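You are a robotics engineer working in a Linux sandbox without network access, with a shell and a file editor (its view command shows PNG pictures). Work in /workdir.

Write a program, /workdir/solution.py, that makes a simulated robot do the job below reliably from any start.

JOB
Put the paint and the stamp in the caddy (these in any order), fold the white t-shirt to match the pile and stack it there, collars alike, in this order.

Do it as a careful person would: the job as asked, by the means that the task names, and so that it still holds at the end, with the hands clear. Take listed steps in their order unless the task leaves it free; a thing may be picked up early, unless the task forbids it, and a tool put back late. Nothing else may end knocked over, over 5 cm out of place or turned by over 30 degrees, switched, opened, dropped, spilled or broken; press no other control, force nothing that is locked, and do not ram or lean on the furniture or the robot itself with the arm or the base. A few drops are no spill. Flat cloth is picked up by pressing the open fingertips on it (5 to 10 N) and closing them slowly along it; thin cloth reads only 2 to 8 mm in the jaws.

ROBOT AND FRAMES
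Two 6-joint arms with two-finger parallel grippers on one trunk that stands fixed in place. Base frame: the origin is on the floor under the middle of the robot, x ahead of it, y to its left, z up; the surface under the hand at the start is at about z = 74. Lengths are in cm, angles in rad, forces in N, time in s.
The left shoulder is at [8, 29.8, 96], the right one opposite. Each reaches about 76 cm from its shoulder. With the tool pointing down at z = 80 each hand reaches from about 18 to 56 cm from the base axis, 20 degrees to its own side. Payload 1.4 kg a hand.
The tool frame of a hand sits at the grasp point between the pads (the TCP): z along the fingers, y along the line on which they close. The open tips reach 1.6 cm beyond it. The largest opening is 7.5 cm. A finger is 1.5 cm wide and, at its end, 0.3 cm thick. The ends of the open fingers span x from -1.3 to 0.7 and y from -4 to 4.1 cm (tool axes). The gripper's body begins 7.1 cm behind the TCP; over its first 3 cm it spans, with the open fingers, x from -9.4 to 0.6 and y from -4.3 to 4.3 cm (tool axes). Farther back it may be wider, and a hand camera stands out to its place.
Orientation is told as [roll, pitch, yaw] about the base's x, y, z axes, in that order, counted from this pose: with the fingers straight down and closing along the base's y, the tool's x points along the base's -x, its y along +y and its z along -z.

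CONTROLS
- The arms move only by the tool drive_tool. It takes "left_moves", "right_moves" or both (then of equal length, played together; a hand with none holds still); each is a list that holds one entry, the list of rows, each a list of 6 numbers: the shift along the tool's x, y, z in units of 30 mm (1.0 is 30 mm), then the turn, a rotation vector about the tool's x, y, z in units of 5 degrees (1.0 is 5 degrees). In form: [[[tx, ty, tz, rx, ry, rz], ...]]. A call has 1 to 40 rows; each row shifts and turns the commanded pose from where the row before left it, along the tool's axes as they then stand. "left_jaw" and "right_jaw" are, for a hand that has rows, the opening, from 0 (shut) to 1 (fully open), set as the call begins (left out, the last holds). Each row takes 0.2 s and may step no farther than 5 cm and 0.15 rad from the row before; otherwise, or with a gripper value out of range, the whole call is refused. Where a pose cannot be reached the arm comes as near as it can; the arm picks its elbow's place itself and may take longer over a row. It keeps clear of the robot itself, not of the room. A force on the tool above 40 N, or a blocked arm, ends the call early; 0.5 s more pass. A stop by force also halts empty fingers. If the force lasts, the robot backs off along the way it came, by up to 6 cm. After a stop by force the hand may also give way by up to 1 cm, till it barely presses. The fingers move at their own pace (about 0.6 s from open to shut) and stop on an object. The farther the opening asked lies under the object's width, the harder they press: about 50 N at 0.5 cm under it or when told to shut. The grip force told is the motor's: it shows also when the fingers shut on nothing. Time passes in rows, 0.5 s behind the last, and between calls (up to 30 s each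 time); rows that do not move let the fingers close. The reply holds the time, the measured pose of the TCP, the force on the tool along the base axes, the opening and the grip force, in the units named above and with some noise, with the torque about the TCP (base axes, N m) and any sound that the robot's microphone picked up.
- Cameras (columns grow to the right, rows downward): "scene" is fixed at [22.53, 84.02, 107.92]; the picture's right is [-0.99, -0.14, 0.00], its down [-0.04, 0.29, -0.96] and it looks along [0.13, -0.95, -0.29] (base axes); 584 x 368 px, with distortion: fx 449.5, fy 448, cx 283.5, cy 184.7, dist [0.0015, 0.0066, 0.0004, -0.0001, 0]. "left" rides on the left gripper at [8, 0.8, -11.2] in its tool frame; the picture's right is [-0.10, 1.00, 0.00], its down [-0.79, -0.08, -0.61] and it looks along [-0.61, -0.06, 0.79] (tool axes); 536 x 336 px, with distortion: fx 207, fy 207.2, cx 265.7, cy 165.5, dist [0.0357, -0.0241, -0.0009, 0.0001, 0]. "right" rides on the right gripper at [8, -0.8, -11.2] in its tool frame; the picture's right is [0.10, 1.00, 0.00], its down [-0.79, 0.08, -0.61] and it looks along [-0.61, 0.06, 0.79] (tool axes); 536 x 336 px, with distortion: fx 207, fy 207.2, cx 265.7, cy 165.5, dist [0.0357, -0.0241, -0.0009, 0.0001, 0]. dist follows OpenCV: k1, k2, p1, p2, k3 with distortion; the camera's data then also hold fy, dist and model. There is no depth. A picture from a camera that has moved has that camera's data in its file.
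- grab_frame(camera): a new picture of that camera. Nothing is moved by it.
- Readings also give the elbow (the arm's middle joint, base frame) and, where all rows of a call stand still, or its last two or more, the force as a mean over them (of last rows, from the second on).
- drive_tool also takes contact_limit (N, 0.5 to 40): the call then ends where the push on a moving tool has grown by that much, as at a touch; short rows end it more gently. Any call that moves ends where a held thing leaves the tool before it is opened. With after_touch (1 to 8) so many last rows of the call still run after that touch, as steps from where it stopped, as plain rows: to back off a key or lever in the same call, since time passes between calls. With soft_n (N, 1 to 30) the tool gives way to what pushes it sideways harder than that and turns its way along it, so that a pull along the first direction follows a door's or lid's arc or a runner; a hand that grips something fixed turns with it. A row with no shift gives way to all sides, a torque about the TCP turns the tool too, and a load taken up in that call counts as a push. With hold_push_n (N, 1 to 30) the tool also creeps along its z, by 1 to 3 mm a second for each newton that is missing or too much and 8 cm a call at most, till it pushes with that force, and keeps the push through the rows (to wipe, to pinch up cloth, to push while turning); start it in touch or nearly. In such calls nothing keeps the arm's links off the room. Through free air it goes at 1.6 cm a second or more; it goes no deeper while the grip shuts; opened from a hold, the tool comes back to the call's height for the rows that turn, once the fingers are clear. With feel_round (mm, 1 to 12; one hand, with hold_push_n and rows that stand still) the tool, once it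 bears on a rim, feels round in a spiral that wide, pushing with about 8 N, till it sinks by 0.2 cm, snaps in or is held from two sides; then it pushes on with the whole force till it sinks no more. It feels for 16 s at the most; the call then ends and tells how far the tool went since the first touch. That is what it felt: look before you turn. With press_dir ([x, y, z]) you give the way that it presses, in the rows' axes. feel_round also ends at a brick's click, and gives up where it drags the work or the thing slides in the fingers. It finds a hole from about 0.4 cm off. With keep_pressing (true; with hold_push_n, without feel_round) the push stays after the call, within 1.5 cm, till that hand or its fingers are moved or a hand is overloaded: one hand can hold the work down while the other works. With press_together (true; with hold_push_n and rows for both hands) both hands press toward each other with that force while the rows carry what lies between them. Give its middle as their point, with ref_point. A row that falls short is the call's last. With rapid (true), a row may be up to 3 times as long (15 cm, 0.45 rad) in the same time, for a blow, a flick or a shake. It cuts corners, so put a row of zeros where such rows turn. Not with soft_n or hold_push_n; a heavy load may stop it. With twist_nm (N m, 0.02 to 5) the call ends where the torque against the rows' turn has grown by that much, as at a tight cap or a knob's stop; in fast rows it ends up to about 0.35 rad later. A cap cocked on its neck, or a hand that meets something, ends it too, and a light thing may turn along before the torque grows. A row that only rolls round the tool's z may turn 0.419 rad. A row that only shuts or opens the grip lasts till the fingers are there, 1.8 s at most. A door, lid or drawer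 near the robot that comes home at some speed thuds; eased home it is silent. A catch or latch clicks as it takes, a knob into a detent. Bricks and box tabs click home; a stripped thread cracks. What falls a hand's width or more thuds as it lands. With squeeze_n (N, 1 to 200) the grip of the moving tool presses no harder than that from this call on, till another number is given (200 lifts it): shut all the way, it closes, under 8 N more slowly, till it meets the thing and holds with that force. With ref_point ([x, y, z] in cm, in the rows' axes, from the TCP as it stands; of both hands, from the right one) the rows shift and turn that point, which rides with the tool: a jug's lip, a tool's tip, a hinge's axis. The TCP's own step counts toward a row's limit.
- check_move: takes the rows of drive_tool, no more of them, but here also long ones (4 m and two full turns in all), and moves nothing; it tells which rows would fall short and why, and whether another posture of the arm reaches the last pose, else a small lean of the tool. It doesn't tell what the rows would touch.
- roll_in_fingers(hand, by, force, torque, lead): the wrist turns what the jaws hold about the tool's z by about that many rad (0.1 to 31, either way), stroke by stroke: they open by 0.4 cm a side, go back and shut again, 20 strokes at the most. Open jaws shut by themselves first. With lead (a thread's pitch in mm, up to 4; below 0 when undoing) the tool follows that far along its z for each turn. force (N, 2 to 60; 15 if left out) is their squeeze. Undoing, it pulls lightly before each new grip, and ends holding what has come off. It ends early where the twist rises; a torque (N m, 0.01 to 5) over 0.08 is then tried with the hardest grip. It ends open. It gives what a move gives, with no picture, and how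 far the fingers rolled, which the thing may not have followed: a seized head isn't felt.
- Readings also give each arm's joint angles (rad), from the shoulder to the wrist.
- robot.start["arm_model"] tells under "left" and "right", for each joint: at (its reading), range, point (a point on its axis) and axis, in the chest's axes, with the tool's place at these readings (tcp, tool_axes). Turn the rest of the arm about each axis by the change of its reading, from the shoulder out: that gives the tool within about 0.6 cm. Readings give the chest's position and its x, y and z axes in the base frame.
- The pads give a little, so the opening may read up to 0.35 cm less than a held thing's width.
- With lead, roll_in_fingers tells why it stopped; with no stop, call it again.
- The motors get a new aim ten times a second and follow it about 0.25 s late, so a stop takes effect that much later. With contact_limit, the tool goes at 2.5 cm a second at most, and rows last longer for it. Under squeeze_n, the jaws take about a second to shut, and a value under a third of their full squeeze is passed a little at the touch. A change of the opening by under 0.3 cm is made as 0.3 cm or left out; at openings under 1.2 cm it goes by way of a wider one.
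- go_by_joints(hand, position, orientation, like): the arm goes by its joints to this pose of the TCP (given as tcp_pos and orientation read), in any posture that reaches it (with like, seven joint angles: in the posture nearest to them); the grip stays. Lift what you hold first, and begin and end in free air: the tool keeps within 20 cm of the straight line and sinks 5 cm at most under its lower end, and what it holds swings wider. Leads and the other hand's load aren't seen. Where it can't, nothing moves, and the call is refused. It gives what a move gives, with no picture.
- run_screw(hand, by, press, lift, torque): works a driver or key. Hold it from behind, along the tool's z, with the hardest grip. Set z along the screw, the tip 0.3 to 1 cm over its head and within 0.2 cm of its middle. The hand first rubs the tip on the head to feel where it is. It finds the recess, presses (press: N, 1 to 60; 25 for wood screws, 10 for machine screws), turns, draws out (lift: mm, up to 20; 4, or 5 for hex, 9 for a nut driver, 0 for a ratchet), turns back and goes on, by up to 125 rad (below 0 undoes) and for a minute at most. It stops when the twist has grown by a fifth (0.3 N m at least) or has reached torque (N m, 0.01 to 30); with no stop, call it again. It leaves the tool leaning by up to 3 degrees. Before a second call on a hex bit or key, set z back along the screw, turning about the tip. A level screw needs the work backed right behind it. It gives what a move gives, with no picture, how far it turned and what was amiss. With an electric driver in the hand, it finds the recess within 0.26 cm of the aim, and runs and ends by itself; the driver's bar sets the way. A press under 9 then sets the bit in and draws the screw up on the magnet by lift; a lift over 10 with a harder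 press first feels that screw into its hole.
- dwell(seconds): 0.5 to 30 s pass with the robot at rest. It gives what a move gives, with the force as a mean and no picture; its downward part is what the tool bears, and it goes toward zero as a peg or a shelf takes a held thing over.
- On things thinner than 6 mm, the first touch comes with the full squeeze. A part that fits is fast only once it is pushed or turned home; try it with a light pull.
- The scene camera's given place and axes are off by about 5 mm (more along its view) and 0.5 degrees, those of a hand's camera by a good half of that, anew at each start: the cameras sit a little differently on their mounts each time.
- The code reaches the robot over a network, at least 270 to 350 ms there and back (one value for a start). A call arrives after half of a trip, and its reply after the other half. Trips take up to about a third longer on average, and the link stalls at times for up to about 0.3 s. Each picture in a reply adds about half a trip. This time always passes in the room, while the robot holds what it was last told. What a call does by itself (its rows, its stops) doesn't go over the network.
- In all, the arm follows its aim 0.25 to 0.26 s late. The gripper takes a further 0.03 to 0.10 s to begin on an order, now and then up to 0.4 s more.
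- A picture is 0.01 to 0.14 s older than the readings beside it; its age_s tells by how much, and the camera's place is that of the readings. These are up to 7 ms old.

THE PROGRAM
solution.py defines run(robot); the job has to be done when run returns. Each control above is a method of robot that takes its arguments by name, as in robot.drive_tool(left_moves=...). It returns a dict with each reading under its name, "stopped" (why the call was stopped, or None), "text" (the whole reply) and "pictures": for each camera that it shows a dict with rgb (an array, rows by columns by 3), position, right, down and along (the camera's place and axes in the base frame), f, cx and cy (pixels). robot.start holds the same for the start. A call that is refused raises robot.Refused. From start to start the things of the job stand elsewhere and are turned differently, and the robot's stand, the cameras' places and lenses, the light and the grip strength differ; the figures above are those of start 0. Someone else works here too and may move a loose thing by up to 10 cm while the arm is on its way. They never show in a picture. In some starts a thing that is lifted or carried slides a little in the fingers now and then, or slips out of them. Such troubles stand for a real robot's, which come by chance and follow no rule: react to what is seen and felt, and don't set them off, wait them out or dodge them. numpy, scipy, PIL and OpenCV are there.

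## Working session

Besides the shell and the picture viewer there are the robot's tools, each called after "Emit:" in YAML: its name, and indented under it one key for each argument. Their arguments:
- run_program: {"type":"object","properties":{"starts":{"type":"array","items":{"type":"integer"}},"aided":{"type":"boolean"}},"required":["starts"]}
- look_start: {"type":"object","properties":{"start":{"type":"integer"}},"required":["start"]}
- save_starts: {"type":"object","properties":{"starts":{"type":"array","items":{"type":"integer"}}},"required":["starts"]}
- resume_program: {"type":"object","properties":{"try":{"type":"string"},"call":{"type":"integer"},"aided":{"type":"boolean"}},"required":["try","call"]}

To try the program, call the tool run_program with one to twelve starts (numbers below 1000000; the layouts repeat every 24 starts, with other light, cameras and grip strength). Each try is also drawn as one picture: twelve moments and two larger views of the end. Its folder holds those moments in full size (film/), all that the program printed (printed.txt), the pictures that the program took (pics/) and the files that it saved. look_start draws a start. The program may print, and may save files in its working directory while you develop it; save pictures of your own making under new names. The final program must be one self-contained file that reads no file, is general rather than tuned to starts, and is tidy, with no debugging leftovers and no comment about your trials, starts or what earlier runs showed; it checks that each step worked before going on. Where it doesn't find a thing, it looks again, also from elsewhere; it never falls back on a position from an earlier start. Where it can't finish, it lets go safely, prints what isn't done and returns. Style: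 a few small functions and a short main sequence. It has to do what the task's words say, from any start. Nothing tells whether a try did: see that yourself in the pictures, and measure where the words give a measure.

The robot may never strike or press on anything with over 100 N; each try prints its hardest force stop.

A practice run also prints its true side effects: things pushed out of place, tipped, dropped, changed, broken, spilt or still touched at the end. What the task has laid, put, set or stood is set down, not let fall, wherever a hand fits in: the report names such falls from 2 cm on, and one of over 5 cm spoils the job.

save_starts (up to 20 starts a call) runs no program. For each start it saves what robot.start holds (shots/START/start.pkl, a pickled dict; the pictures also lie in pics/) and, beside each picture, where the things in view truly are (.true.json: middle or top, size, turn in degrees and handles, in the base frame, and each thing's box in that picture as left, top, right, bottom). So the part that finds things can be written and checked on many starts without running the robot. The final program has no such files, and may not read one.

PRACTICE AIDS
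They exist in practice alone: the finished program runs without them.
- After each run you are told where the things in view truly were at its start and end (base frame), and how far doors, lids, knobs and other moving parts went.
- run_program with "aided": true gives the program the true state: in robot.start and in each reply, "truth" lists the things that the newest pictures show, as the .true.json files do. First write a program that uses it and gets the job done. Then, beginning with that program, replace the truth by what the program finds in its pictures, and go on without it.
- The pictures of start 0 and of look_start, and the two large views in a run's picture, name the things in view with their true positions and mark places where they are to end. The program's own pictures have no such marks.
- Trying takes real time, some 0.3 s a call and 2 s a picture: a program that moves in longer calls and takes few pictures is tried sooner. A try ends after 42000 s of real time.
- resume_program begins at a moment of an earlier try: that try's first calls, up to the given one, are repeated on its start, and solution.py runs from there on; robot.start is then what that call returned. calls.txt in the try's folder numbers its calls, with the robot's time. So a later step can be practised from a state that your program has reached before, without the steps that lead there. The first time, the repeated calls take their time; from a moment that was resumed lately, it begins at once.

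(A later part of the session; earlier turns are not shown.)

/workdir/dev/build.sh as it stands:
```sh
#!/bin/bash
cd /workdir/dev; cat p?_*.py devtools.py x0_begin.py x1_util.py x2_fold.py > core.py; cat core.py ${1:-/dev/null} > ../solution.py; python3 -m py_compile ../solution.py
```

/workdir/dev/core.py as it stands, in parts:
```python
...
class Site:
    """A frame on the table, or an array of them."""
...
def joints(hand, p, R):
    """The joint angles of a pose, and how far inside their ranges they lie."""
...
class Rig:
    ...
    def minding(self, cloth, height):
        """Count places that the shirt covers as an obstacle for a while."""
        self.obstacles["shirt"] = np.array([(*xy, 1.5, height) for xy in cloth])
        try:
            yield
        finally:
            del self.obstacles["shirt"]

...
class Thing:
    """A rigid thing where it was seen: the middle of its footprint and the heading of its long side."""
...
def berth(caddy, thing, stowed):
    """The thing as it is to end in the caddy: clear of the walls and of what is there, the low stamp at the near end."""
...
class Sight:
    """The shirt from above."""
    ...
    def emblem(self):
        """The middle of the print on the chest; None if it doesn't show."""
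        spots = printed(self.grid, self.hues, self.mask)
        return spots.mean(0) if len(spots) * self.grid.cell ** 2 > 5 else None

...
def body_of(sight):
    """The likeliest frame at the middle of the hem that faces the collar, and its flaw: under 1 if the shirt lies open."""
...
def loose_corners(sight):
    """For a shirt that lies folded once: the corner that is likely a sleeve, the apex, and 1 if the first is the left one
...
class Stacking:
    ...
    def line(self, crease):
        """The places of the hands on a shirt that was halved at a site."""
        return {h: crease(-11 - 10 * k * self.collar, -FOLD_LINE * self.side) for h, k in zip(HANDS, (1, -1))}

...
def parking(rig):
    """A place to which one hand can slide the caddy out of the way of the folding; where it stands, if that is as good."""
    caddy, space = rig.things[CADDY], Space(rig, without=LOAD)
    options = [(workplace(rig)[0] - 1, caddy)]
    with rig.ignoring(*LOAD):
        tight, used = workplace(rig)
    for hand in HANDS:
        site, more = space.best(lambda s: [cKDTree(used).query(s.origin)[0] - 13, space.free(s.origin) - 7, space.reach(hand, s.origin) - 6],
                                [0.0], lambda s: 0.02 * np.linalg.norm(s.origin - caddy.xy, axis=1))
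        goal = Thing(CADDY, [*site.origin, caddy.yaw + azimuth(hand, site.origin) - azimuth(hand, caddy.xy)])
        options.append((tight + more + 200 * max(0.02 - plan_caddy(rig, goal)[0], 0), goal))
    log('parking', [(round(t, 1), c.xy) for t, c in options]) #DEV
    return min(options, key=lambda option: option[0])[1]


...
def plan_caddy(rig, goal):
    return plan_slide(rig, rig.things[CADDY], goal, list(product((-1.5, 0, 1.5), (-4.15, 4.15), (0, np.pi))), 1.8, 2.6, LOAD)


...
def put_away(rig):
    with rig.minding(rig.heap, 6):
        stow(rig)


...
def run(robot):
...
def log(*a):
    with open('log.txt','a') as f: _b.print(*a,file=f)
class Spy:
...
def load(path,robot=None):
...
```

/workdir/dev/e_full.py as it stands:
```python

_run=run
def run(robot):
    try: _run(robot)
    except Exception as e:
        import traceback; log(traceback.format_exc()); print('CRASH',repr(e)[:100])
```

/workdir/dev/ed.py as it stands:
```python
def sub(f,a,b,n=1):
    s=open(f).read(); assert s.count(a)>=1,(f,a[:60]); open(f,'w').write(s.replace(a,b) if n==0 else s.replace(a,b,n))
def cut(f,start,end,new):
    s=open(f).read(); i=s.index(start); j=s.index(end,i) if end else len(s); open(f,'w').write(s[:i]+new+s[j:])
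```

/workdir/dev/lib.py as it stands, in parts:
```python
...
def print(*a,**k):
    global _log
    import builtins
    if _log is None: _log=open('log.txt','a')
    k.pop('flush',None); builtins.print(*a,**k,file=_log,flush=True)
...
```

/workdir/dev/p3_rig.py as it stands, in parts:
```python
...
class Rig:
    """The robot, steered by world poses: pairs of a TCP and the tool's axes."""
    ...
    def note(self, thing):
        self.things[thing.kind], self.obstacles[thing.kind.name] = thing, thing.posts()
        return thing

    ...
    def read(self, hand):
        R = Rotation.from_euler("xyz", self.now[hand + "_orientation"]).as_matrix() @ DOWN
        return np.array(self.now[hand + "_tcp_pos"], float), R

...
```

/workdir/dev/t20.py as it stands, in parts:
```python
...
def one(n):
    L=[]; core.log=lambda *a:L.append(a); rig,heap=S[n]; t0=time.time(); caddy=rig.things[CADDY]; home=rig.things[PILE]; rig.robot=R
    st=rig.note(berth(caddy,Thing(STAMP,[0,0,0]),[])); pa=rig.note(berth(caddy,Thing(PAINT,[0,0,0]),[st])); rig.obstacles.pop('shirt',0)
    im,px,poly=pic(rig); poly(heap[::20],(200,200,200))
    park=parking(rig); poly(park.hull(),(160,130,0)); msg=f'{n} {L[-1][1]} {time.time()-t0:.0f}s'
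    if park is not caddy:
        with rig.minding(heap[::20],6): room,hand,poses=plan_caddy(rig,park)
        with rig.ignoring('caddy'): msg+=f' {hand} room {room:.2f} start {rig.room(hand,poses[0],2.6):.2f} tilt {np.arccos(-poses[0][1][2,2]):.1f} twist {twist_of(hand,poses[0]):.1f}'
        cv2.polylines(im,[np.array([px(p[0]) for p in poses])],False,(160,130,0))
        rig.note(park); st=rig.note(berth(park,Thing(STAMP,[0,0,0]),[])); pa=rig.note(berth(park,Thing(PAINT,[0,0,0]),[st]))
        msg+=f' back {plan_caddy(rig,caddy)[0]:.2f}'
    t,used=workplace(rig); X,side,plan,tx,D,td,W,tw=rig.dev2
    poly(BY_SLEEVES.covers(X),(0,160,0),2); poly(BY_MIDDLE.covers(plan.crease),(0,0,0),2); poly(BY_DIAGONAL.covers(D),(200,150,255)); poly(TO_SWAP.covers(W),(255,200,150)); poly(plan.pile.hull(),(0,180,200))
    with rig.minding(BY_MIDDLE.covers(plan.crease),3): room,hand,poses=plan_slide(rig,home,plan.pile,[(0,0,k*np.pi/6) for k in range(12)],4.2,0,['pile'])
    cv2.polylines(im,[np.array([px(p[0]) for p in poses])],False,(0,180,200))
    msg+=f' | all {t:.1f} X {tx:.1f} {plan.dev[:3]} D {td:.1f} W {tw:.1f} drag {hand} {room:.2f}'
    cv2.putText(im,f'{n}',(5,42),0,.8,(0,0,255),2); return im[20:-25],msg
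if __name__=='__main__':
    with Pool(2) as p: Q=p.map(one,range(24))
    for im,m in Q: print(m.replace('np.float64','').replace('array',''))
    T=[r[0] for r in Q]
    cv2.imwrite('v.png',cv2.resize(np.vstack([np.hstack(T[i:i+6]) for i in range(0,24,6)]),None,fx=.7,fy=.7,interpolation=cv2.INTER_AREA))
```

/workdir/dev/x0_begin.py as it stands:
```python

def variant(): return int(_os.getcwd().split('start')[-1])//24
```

View /workdir/dev/v.png

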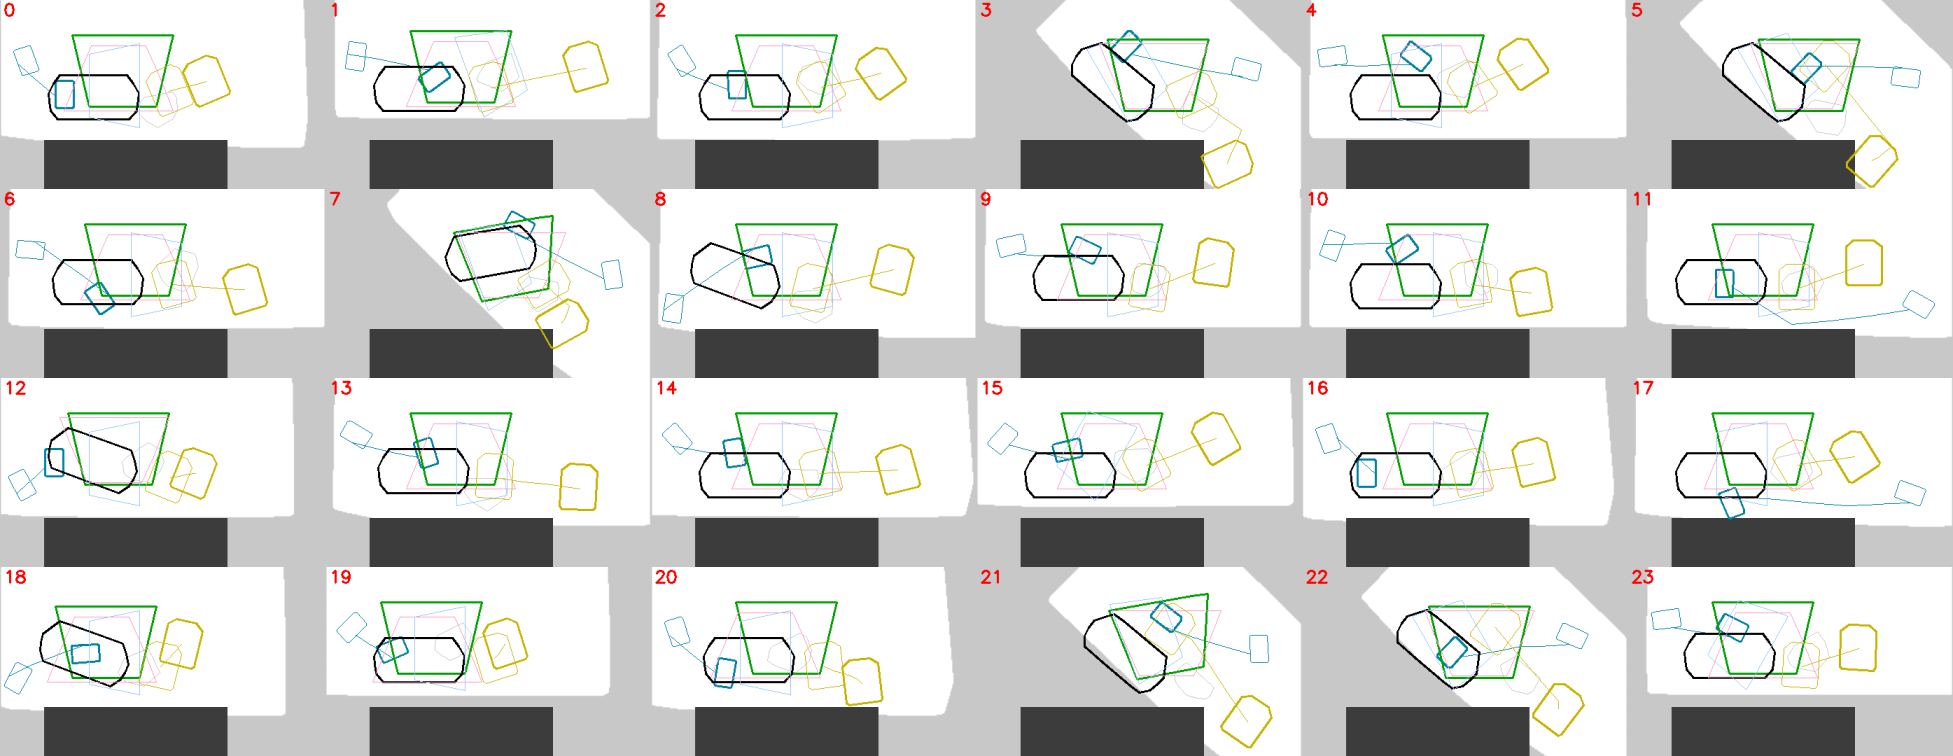

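```bash
cd /workdir/dev && cat > /tmp/e3.py <<'EOF'
import sys; sys.path.insert(0,'/workdir/dev')
from ed import *
f='pa_move.py'
sub(f,'''        options.append((tight + more + 200 * max(0.02 - plan_caddy(rig, goal)[0], 0), goal))
''','''        with rig.minding(rig.heap, 6):
            options.append((tight + more + 200 * max(0.02 - plan_caddy(rig, goal)[0], 0), goal))
''')
sub(f,'lambda s: 0.02 * np.linalg.norm(s.origin - caddy.xy, axis=1))','lambda s: 0.03 * np.linalg.norm(s.origin - caddy.xy, axis=1))')
sub('t20.py',"rig.obstacles.pop('shirt',0)","rig.obstacles.pop('shirt',0); rig.heap=heap[::20]")
sub('t20.py',"p.map(one,range(24))","p.map(one,[int(a) for a in sys.argv[1:]] or range(24))")
sub('t20.py',"range(0,24,6)","range(0,len(T),6)")
EOF
python3 /tmp/e3.py; ./build.sh e_full.py; python3 t20.py 11 17 12 22 5 6; python3 - <<'EOF'
import sys; sys.path.insert(0,'/workdir/dev')
from core import *
import glob
for f in sorted(glob.glob('/workdir/runs/035_start65/o*.pkl')+glob.glob('/workdir/runs/035_start61/o*.pkl')):
    rig,views,t=load(f); s=Sight(rig,views,t['centre']); print(f[-22:],round(s.area),round(body_of(s)[1],2),s.emblem() is not None,loose_corners(s) is not None)
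EOF
```

```text
11 [((16.0), ([37.88, 18.49])), ((12.2), ([60., 44.])), ((56.7), ([ 28., -72.]))] 8s left room 0.20 start -0.06 tilt 0.3 twist 0.2 back 0.20 | all 10.0 X 0.6 [4.7 1.3 4.9] D 0.2 W 2.9 drag right 0.66
17 [((12.1), ([23.4 , 14.81])), ((14.0), ([54., 50.])), ((22.7), ([ 24., -62.]))] 8s | all 13.1 X 1.8 [4.3 2.  1.6] D 0.9 W 2.9 drag right 0.74
12 [((10.1), ([42.65, 38.76])), ((9.5), ([32., 54.])), ((245.1), ([ 34., -56.]))] 8s left room 0.38 start -0.08 tilt 0.3 twist -0.4 back 0.38 | all 8.3 X 1.2 [2.7 0.5 5.7] D 0.8 W 2.9 drag right 0.68
22 [((43.8), ([42.21, -7.1 ])), ((27.8), ([66., 26.])), ((26.8), ([ 48., -64.]))] 8s right room 0.01 start -0.10 tilt 0.3 twist -1.3 back 0.32 | all 22.0 X 3.3 [6.4 5.2 2.6] D 2.0 W 4.4 drag right 0.19
5 [((49.9), ([ 50.45, -20.54])), ((27.7), ([66., 26.])), ((23.8), ([ 46., -68.]))] 8s right room 0.12 start -0.12 tilt 0.6 twist -1.0 back 0.46 | all 21.8 X 3.5 [6.4 4.8 2.5] D 2.0 W 4.4 drag right 0.27
6 [((13.5), ([30.87, 17.02])), ((12.3), ([54., 50.])), ((13.2), ([ 60., -38.]))] 8s left room 0.10 start -0.11 tilt 0.6 twist 1.1 back 0.10 | all 10.6 X 0.7 [4.9 1.3 3.6] D 0.2 W 2.9 drag right 0.67
s/035_start61/o106.pkl 326 inf True False
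s/035_start61/o170.pkl 854 4.52 True True
s/035_start61/o191.pkl 846 4.57 True True
s/035_start61/o212.pkl 843 4.8 True True
s/035_start61/o258.pkl 787 3.96 False True
s/035_start61/o285.pkl 1064 0.33 False True
s/035_start61/o310.pkl 1295 0.7 True True
s/035_start61/o402.pkl 305 12.4 True False
s/035_start61/o422.pkl 321 inf True False
s/035_start61/o474.pkl 987 3.11 True True
s/035_start61/o499.pkl 1170 0.29 True True
s/035_start65/o130.pkl 336 inf False False
s/035_start65/o178.pkl 820 4.28 True True
s/035_start65/o201.pkl 850 4.02 True True
s/035_start65/o220.pkl 830 4.11 True True
s/035_start65/o281.pkl 925 2.76 True True
s/035_start65/o302.pkl 1122 0.41 True True
s/035_start65/o394.pkl 356 inf False False
s/035_start65/o409.pkl 343 8.2 False False
s/035_start65/o484.pkl 903 3.89 True True
s/035_start65/o508.pkl 1297 2.01 True False
s/035_start65/o531.pkl 1186 0.97 True False
s/035_start65/o595.pkl 968 2.89 False True
s/035_start65/o619.pkl 1034 3.04 False True
s/035_start65/o643.pkl 1008 2.83 False True
```

```bash
cd /workdir/dev && ls ../runs/035*/k*.pkl; cat > dry2.py <<'EOF'
"""dry run of the whole sequence: python3 dry2.py layout"""
import sys,os,numpy as np,time,glob
os.makedirs('/tmp/dry_start0',exist_ok=True); os.chdir('/tmp/dry_start0'); open('log.txt','w')
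sys.path.insert(0,'/workdir'); import solution as S
from scipy.spatial.transform import Rotation
ld=lambda p:S.load('/workdir/runs/'+p+'.pkl')
rig,views,t=ld('035_start65/o302'); sc,heap=S.load('/workdir/dev/scenes.pkl')[int(sys.argv[1])]
class Fake:
    Refused=RuntimeError
    def __init__(s): s.start=dict(rig.now); s.now=dict(rig.now)
    def grab_frame(s,camera): return {'pictures':{camera:views[-1].lens}}
    def dwell(s,seconds): return s.now|{"text":""}
    def drive_tool(s,**k):
        n=dict(s.now); n['text']=''; n['stopped']=None
        for h in S.HANDS:
            if h+'_moves' in k:
                p=np.array(n[h+'_tcp_pos'],float); R=Rotation.from_euler('xyz',n[h+'_orientation']).as_matrix()@S.DOWN
                for r in k[h+'_moves'][0]:
                    r=np.array(r); assert np.linalg.norm(r[:3])*3<=5 and np.linalg.norm(r[3:])*np.radians(5)<=.15,r
                    p=p+R@r[:3]*3; R=R@Rotation.from_rotvec(r[3:]*5,degrees=True).as_matrix(); n['t']=round(n['t']+.2/len([g for g in S.HANDS if g+'_moves' in k]),1)
                    if S.joints(h,p,R)[1]<-0.01: n['text']='OUT OF RANGE'
                n[h+'_tcp_pos']=list(p); n[h+'_orientation']=list(Rotation.from_matrix(R@S.DOWN).as_euler('xyz'))
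            if h+'_jaw' in k: n[h+'_opening']=max(0.3,7.5*k[h+'_jaw'])
        s.now=n; return n
rig.robot=S.Spy(Fake()); rig.robot.rig=rig; rig.things={}; rig.obstacles={}; rig.aim={h:rig.read(h) for h in S.HANDS}; rig.cuffs=None; rig.heap=heap[::20]; rig.table=sc.table
for th in sc.things.values(): rig.note(th)
c=rig.things[S.CADDY]; st=rig.note(S.berth(c,S.Thing(S.STAMP,[0,0,0]),[])); rig.note(S.berth(c,S.Thing(S.PAINT,[0,0,0]),[st]))
S.Rig.look=lambda s,h:views[-1]
def sg(p,h=.5): r,v,t=ld(p); return S.Sight(r,v,t['centre'],h)
lies=[sg('035_start'+p) for p in '65/o130 65/o178 61/o285 61/o474 65/o302 61/o499 61/o499 61/o499'.split()]
halves=[sg('035_start'+p,1.0) for p in('61/h332','65/h318')]; packet=sg(glob.glob('/workdir/runs/035_start65/k*.pkl')[0][14:-4],6.2)
def cyc(L): L.append(L.pop(0)); return L[-1]
def see(rig,near,height=0.5):
    s=cyc(halves) if height==1.0 else packet if height>2 else cyc(lies); rig.shirt=s.middle; return s
S.see_shirt=see; S.find_shirt=lambda rig:see(rig,0)
def loc(rig,kind,near=None): return rig.note(S.Thing(kind,[*near,rig.things[kind].yaw]))
S.locate=loc; S.see_caddy=lambda rig,e:rig.note(e); S.see_again=lambda rig,e:rig.note(e); S.take_stock=S.stow=lambda rig:None
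S.Rig_=S.Rig; S.Rig=lambda robot:rig; S.Spy_=S.Spy
fl=S.fold_line
def fl2(sight,plan,lee):
    keep=plan.crease; plan.crease=S.Site(sight.middle-[10,0],np.pi); ok=fl(sight,plan,lee); S.log('fold_line',ok); plan.crease=keep
    return plan.line(keep) if ok else None
S.fold_line=fl2; S.save=lambda *a:None
ln=S.lies_neatly; N=[False,True]; S.lies_neatly=lambda rig:(ln(rig),N.pop(0))[1]
t0=time.time()
try: S.run(rig.robot._r)
finally: print(time.time()-t0)
EOF
python3 dry2.py 16; grep -v '^#' /tmp/dry_start0/log.txt | grep -v '^gap' | cut -c1-200 | head -120; grep -c 'OUT OF' /tmp/dry_start0/log.txt
```

```text
../runs/035_start48/k356.pkl
../runs/035_start52/k327.pkl
../runs/035_start57/k374.pkl
../runs/035_start61/k360.pkl
../runs/035_start61/k547.pkl
../runs/035_start65/k350.pkl
67.52057242393494
plan_slide (np.float64(0.23), np.float64(0.3), 'left', array([36.94, 29.62, 77.47]), array([ 0.2 ,  0.  , -0.98]), array([54.76, 47.87, 77.47]), array([54.76, 47.87, 77.47]))
plan_slide (np.float64(-2.62), np.float64(-0.65), 'right', array([34.7 , 29.58, 77.27]), array([ 0.72,  0.01, -0.7 ]), array([ 64.54, -49.66,  77.27]), array([ 24.33, -65.25,  77.27]))
parking [(np.float64(13.8), array([37.48, 33.78])), (np.float64(10.9), array([54., 52.])), (np.float64(146.9), array([ 26., -70.]))]
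plan_slide (np.float64(0.23), np.float64(0.3), 'left', array([36.94, 29.62, 77.47]), array([ 0.2 ,  0.  , -0.98]), array([54.76, 47.87, 77.47]), array([54.76, 47.87, 77.47]))
LIE 0 area 336.4375 face False flaw inf cuffs False ready False
TRUTH o6 [[33.8, 13.2, 75.2], [35.9, -16.2, 74.2], [63.1, -16.9, 77.6], [67.2, 21.8, 75.0]] [58.9, -2.6, 74.2] 0.71 78.3 area 336.4375 {}
LENGTH 66.47324157018893
spread [30. -4.] 3.14 -1 0.4
LIE 1 area 820.375 face True flaw 4.28 cuffs False ready False
TRUTH o28 [[33.8, 13.2, 75.2], [35.9, -16.2, 74.2], [63.1, -16.9, 77.6], [67.2, 21.8, 75.0]] [58.9, -2.6, 74.2] 0.71 78.3 area 820.375 {}
   hold [] [50.03  8.3 ] [ 43.61 -21.97] 0.23
spread [24.  8.] 3.14 -1 3.7
LIE 2 area 1064.5 face False flaw 0.33 cuffs False ready False
TRUTH o44 [[33.8, 13.2, 75.2], [35.9, -16.2, 74.2], [63.1, -16.9, 77.6], [67.2, 21.8, 75.0]] [58.9, -2.6, 74.2] 0.71 78.3 area 1064.5 {}
   hold ['BY_SLEEVES'] [ 67.52 -19.66] [65.91 24.32] -0.95
   hold ['TO_SWAP'] [65.91 24.32] [ 67.52 -19.66] 0.11
spread [42.  2.] 1.57 1 3.6
LIE 3 area 987.0 face True flaw 3.11 cuffs True ready False
TRUTH o53 [[33.8, 13.2, 75.2], [35.9, -16.2, 74.2], [63.1, -16.9, 77.6], [67.2, 21.8, 75.0]] [58.9, -2.6, 74.2] 0.71 78.3 area 987.0 {}
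   hold ['BY_SLEEVES'] [52.87  8.36] [29.1  24.21] 0.1
spread [66.  0.] 0.0 1 0.7
LIE 4 area 1121.5625 face True flaw 0.41 cuffs False ready True
TRUTH o69 [[33.8, 13.2, 75.2], [35.9, -16.2, 74.2], [63.1, -16.9, 77.6], [67.2, 21.8, 75.0]] [58.9, -2.6, 74.2] 0.71 78.3 area 1121.5625 {}
PLAN side 1 held -1 collar 1 pile [ 34. -20.] crease [40. 10.] 3.141592653589793 [  5.5   2.4   0.7  68.  287. ]
HALVED [31.   14.32] 3.018097879485403 depths [34.87 32.43 -0.   25.08] width 21.923104553009164 print [-17.31   4.29] area 799.0
fold_line None
TRUTH h79 [[33.8, 13.2, 75.2], [35.9, -16.2, 74.2], [63.1, -16.9, 77.6], [67.2, 21.8, 75.0]] [58.9, -2.6, 74.2] 0.71 78.3 area 799.0 {}
LIE 0 area 1169.5625 face True flaw 0.29 cuffs True ready True
TRUTH o79 [[33.8, 13.2, 75.2], [35.9, -16.2, 74.2], [63.1, -16.9, 77.6], [67.2, 21.8, 75.0]] [58.9, -2.6, 74.2] 0.71 78.3 area 1169.5625 {}
   hold ['BY_SLEEVES'] [67.14 22.07] [ 65.47 -23.15] 0.1
spread [66.  0.] 0.0 1 0.7
LIE 1 area 1169.5625 face True flaw 0.29 cuffs False ready True
TRUTH o91 [[33.8, 13.2, 75.2], [35.9, -16.2, 74.2], [63.1, -16.9, 77.6], [67.2, 21.8, 75.0]] [58.9, -2.6, 74.2] 0.71 78.3 area 1169.5625 {}
PLAN side 1 held -1 collar 1 pile [ 34. -20.] crease [40. 10.] 3.141592653589793 [  5.5   2.4   0.7  68.  285. ]
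HALVED [26.09 20.45] 3.1156426536194166 depths [21.6  21.74 19.76 21.56] width 33.53412854441099 print [-7.82  0.84] area 780.4375
fold_line {'left': array([44.06, 11.98]), 'right': array([26.94, 12.43])}
TRUTH h101 [[33.8, 13.2, 75.2], [35.9, -16.2, 74.2], [63.1, -16.9, 77.6], [67.2, 21.8, 75.0]] [58.9, -2.6, 74.2] 0.71 78.3 area 780.4375 {}
plan_slide (np.float64(0.34), np.float64(0.62), 'right', array([ 41.24, -42.61,  79.87]), array([ 0.14,  0.14, -0.98]), array([ 31.69, -15.03,  79.87]), array([ 31.69, -15.03,  79.87]))
fold pinch 0.09756548426248064
FILM ([[33.8, 13.2, 75.2], [35.9, -16.2, 74.2], [63.1, -16.9, 77.6], [67.2, 21.8, 75.0]], [58.9, -2.6, 74.2], 78.3)
PACKET [-5.05 18.58 -5.8  11.4 ] size [23.64 17.19] out [2.33 1.16 0.44 1.62] print [6.92 1.4 ] area 415.9375 fill 1.0234634551380324 pile [ 34. -20.] 0.23225321439966926
TRUTH k119 [[33.8, 13.2, 75.2], [35.9, -16.2, 74.2], [63.1, -16.9, 77.6], [67.2, 21.8, 75.0]] [58.9, -2.6, 74.2] 0.71 78.3 area 415.9375 {}
FILM ([[33.8, 13.2, 75.2], [35.9, -16.2, 74.2], [63.1, -16.9, 77.6], [67.2, 21.8, 75.0]], [58.9, -2.6, 74.2], 78.3)
plan_slide (np.float64(0.34), np.float64(0.67), 'right', array([ 34.56, -23.13,  79.87]), array([ 0.19, -0.06, -0.98]), array([ 44.11, -50.71,  79.87]), array([ 44.11, -50.71,  79.87]))
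LIE 0 area 1169.5625 face True flaw 0.29 cuffs False ready True
TRUTH o178 [[33.8, 13.2, 75.2], [35.9, -16.2, 74.2], [63.1, -16.9, 77.6], [67.2, 21.8, 75.0]] [58.9, -2.6, 74.2] 0.71 78.3 area 1169.5625 {}
   hold ['BY_SLEEVES'] [67.14 22.07] [ 65.47 -23.15] 0.1
spread [66.  0.] 0.0 1 0.7
LIE 1 area 336.4375 face False flaw inf cuffs False ready False
TRUTH o190 [[33.8, 13.2, 75.2], [35.9, -16.2, 74.2], [63.1, -16.9, 77.6], [67.2, 21.8, 75.0]] [58.9, -2.6, 74.2] 0.71 78.3 area 336.4375 {}
LENGTH 66.47324157018895
spread [30. -4.] 3.14 -1 0.4
LIE 2 area 820.375 face True flaw 4.28 cuffs False ready False
TRUTH o212 [[33.8, 13.2, 75.2], [35.9, -16.2, 74.2], [63.1, -16.9, 77.6], [67.2, 21.8, 75.0]] [58.9, -2.6, 74.2] 0.71 78.3 area 820.375 {}
   hold [] [50.03  8.3 ] [ 43.61 -21.97] 0.23
spread [24.  8.] 3.14 -1 3.7
LIE 3 area 1064.5 face False flaw 0.33 cuffs False ready False
TRUTH o228 [[33.8, 13.2, 75.2], [35.9, -16.2, 74.2], [63.1, -16.9, 77.6], [67.2, 21.8, 75.0]] [58.9, -2.6, 74.2] 0.71 78.3 area 1064.5 {}
   hold ['BY_SLEEVES'] [ 67.52 -19.66] [65.91 24.32] -0.95
   hold ['TO_SWAP'] [65.91 24.32] [ 67.52 -19.66] 0.11
spread [42.  2.] 1.57 1 3.6
LIE 4 area 987.0 face True flaw 3.11 cuffs True ready False
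TRUTH o237 [[33.8, 13.2, 75.2], [35.9, -16.2, 74.2], [63.1, -16.9, 77.6], [67.2, 21.8, 75.0]] [58.9, -2.6, 74.2] 0.71 78.3 area 987.0 {}
   hold ['BY_SLEEVES'] [52.87  8.36] [29.1  24.21] 0.1
spread [66.  0.] 0.0 1 0.7
LIE 5 area 1121.5625 face True flaw 0.41 cuffs False ready True
TRUTH o253 [[33.8, 13.2, 75.2], [35.9, -16.2, 74.2], [63.1, -16.9, 77.6], [67.2, 21.8, 75.0]] [58.9, -2.6, 74.2] 0.71 78.3 area 1121.5625 {}
PLAN side 1 held -1 collar 1 pile [ 34. -20.] crease [40. 10.] 3.141592653589793 [  5.5   2.4   0.7  68.  287. ]
HALVED [31.   14.32] 3.018097879485403 depths [34.87 32.43 -0.   25.08] width 21.923104553009164 print [-17.31   4.29] area 799.0
fold_line None
TRUTH h263 [[33.8, 13.2, 75.2], [35.9, -16.2, 74.2], [63.1, -16.9, 77.6], [67.2, 21.8, 75.0]] [58.9, -2.6, 74.2] 0.71 78.3 area 799.0 {}
LIE 0 area 1169.5625 face True flaw 0.29 cuffs True ready True
TRUTH o263 [[33.8, 13.2, 75.2], [35.9, -16.2, 74.2], [63.1, -16.9, 77.6], [67.2, 21.8, 75.0]] [58.9, -2.6, 74.2] 0.71 78.3 area 1169.5625 {}
   hold ['BY_SLEEVES'] [67.14 22.07] [ 65.47 -23.15] 0.1
spread [66.  0.] 0.0 1 0.7
LIE 1 area 1169.5625 face True flaw 0.29 cuffs False ready True
TRUTH o275 [[33.8, 13.2, 75.2], [35.9, -16.2, 74.2], [63.1, -16.9, 77.6], [67.2, 21.8, 75.0]] [58.9, -2.6, 74.2] 0.71 78.3 area 1169.5625 {}
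PLAN side 1 held -1 collar 1 pile [ 34. -20.] crease [40. 10.] 3.141592653589793 [  5.5   2.4   0.7  68.  285. ]
HALVED [26.09 20.45] 3.1156426536194166 depths [21.6  21.74 19.76 21.56] width 33.53412854441099 print [-7.82  0.84] area 780.4375
fold_line {'left': array([44.06, 11.98]), 'right': array([26.94, 12.43])}
TRUTH h285 [[33.8, 13.2, 75.2], [35.9, -16.2, 74.2], [63.1, -16.9, 77.6], [67.2, 21.8, 75.0]] [58.9, -2.6, 74.2] 0.71 78.3 area 780.4375 {}
plan_slide (np.float64(0.34), np.float64(0.62), 'right', array([ 41.24, -42.61,  79.87]), array([ 0.14,  0.14, -0.98]), array([ 31.69, -15.03,  79.87]), array([ 31.69, -15.03,  79.87]))
fold pinch 0.09756548426248064
FILM ([[33.8, 13.2, 75.2], [35.9, -16.2, 74.2], [63.1, -16.9, 77.6], [67.2, 21.8, 75.0]], [58.9, -2.6, 74.2], 78.3)
PACKET [-5.05 18.58 -5.8  11.4 ] size [23.64 17.19] out [2.33 1.16 0.44 1.62] print [6.92 1.4 ] area 415.9375 fill 1.0234634551380324 pile [ 34. -20.] 0.23225321439966926
TRUTH k303 [[33.8, 13.2, 75.2], [35.9, -16.2, 74.2], [63.1, -16.9, 77.6], [67.2, 21.8, 75.0]] [58.9, -2.6, 74.2] 0.71 78.3 area 415.9375 {}
FILM ([[33.8, 13.2, 75.2], [35.9, -16.2, 74.2], [63.1, -16.9, 77.6], [67.2, 21.8, 75.0]], [58.9, -2.6, 74.2], 78.3)
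push 1.09 right [30.65 -9.81 76.65] [ 0.07 -0.29 -0.96] stroke [ 2.62 -7.56] shift [  8.83 -25.5 ] turn 0.0
push 1.21 right [ 33.27 -17.37  76.65] [ 0.07 -0.29 -0.96] stroke [ 2.62 -7.56] shift [  6.21 -17.94] turn 0.0
push 1.52 right [ 35.89 -24.93  76.65] [ 0.07 -0.29 -0.96] stroke [ 2.62 -7.56] shift [  3.59 -10.38] turn 0.0
push 1.79 right [ 38.5  -32.49  76.65] [ 0.07 -0.29 -0.96] stroke [ 0.98 -2.82] shift [ 0.98 -2.82] turn 0.0
plan_slide (np.float64(0.35), np.float64(0.3), 'left', array([54.76, 47.87, 77.47]), array([ 0.19,  0.06, -0.98]), array([36.94, 29.62, 77.47]), array([36.94, 29.62, 77.47]))
0
```

```bash
cd /workdir/dev && grep -h "^PACKET" ../runs/035*/log.txt | cut -c1-220; cat t34.py; python3 t34.py
```

```text
PACKET [-12.48   8.61  -8.28   7.97] size [21.1  16.25] out [1.88 0.78 0.02 0.15] print [-4.56  0.63] area 284.75 fill 0.8305102811536687 pile [ 41.72 -13.04] 0.24319240978367412
PACKET [-8.57 10.53 -9.2   9.73] size [19.09 18.93] out [0.39 0.31 0.04 0.1 ] print [-1.62 -0.94] area 344.0 fill 0.951815546039802 pile [ 43.4  -12.82] 0.36010533357726293
PACKET [-11.06  10.22  -9.21   9.84] size [21.29 19.05] out [0.76 0.49 0.02 0.33] print [-2.64 -1.57] area 393.5625 fill 0.9704010865036933 pile [ 37.09 -13.58] 6.0501010902175105
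PACKET [-10.08  10.98  -6.92  10.11] size [21.06 17.03] out [1.79 0.19 0.41 0.36] print [-3.85  0.62] area 350.5625 fill 0.9774598903141697 pile [ 37.44 -14.88] 6.166165436017094
PACKET [-13.55   9.94  -8.05   9.4 ] size [23.49 17.46] out [0.23 0.07 0.39 0.8 ] print [-2.61 -1.21] area 399.875 fill 0.975025042202311 pile [ 37.28 -14.41] 6.187473570098474
PACKET [-13.98   9.43  -9.34   9.63] size [23.41 18.97] out [1.49 0.49 0.38 0.07] print [-2.17 -1.63] area 413.875 fill 0.932010136388217 pile [ 41.6  -14.64] 0.4510457037064718
from core import *
import glob
T=[]
for f in ['035_start57/k374','035_start61/k360','035_start61/k547','035_start52/k327']:
    rig,views,t=load('/workdir/runs/'+f+'.pkl')
    row=[cv2.resize(v.lens['rgb'][:,:,::-1],None,fx=1.0,fy=1.0) for v in views[:1]]
    d=f.split('/'); n=int(d[1][1:]); s=[g for g in glob.glob('/workdir/runs/'+d[0]+'/s*.png') if abs(int(g.split('/')[-1][1:-4])-n)<3][0]
    im=cv2.imread(s); im=cv2.resize(im[130:298,90:358],None,fx=2,fy=2,interpolation=cv2.INTER_CUBIC)
    T.append(np.vstack([row[0],im]))
cv2.imwrite('v.png',np.hstack(T))
```

View /workdir/dev/v.png

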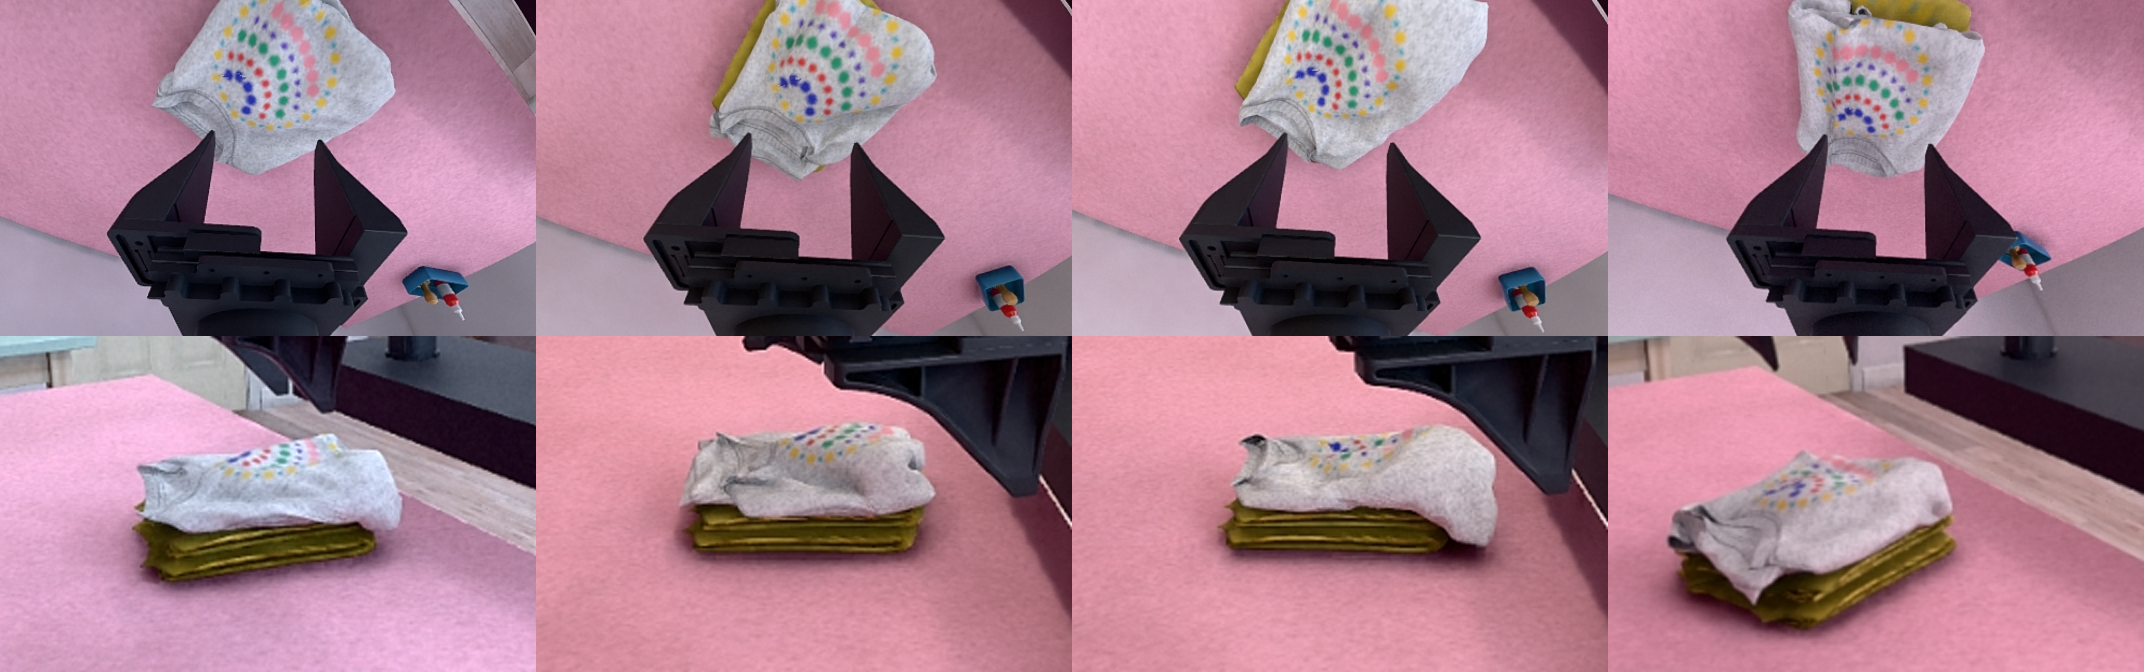

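```bash
cd /workdir/dev && ./build.sh e_full.py && mkdir -p old/v036 && cp p?_*.py old/v036/
```

```text
(no output)
```

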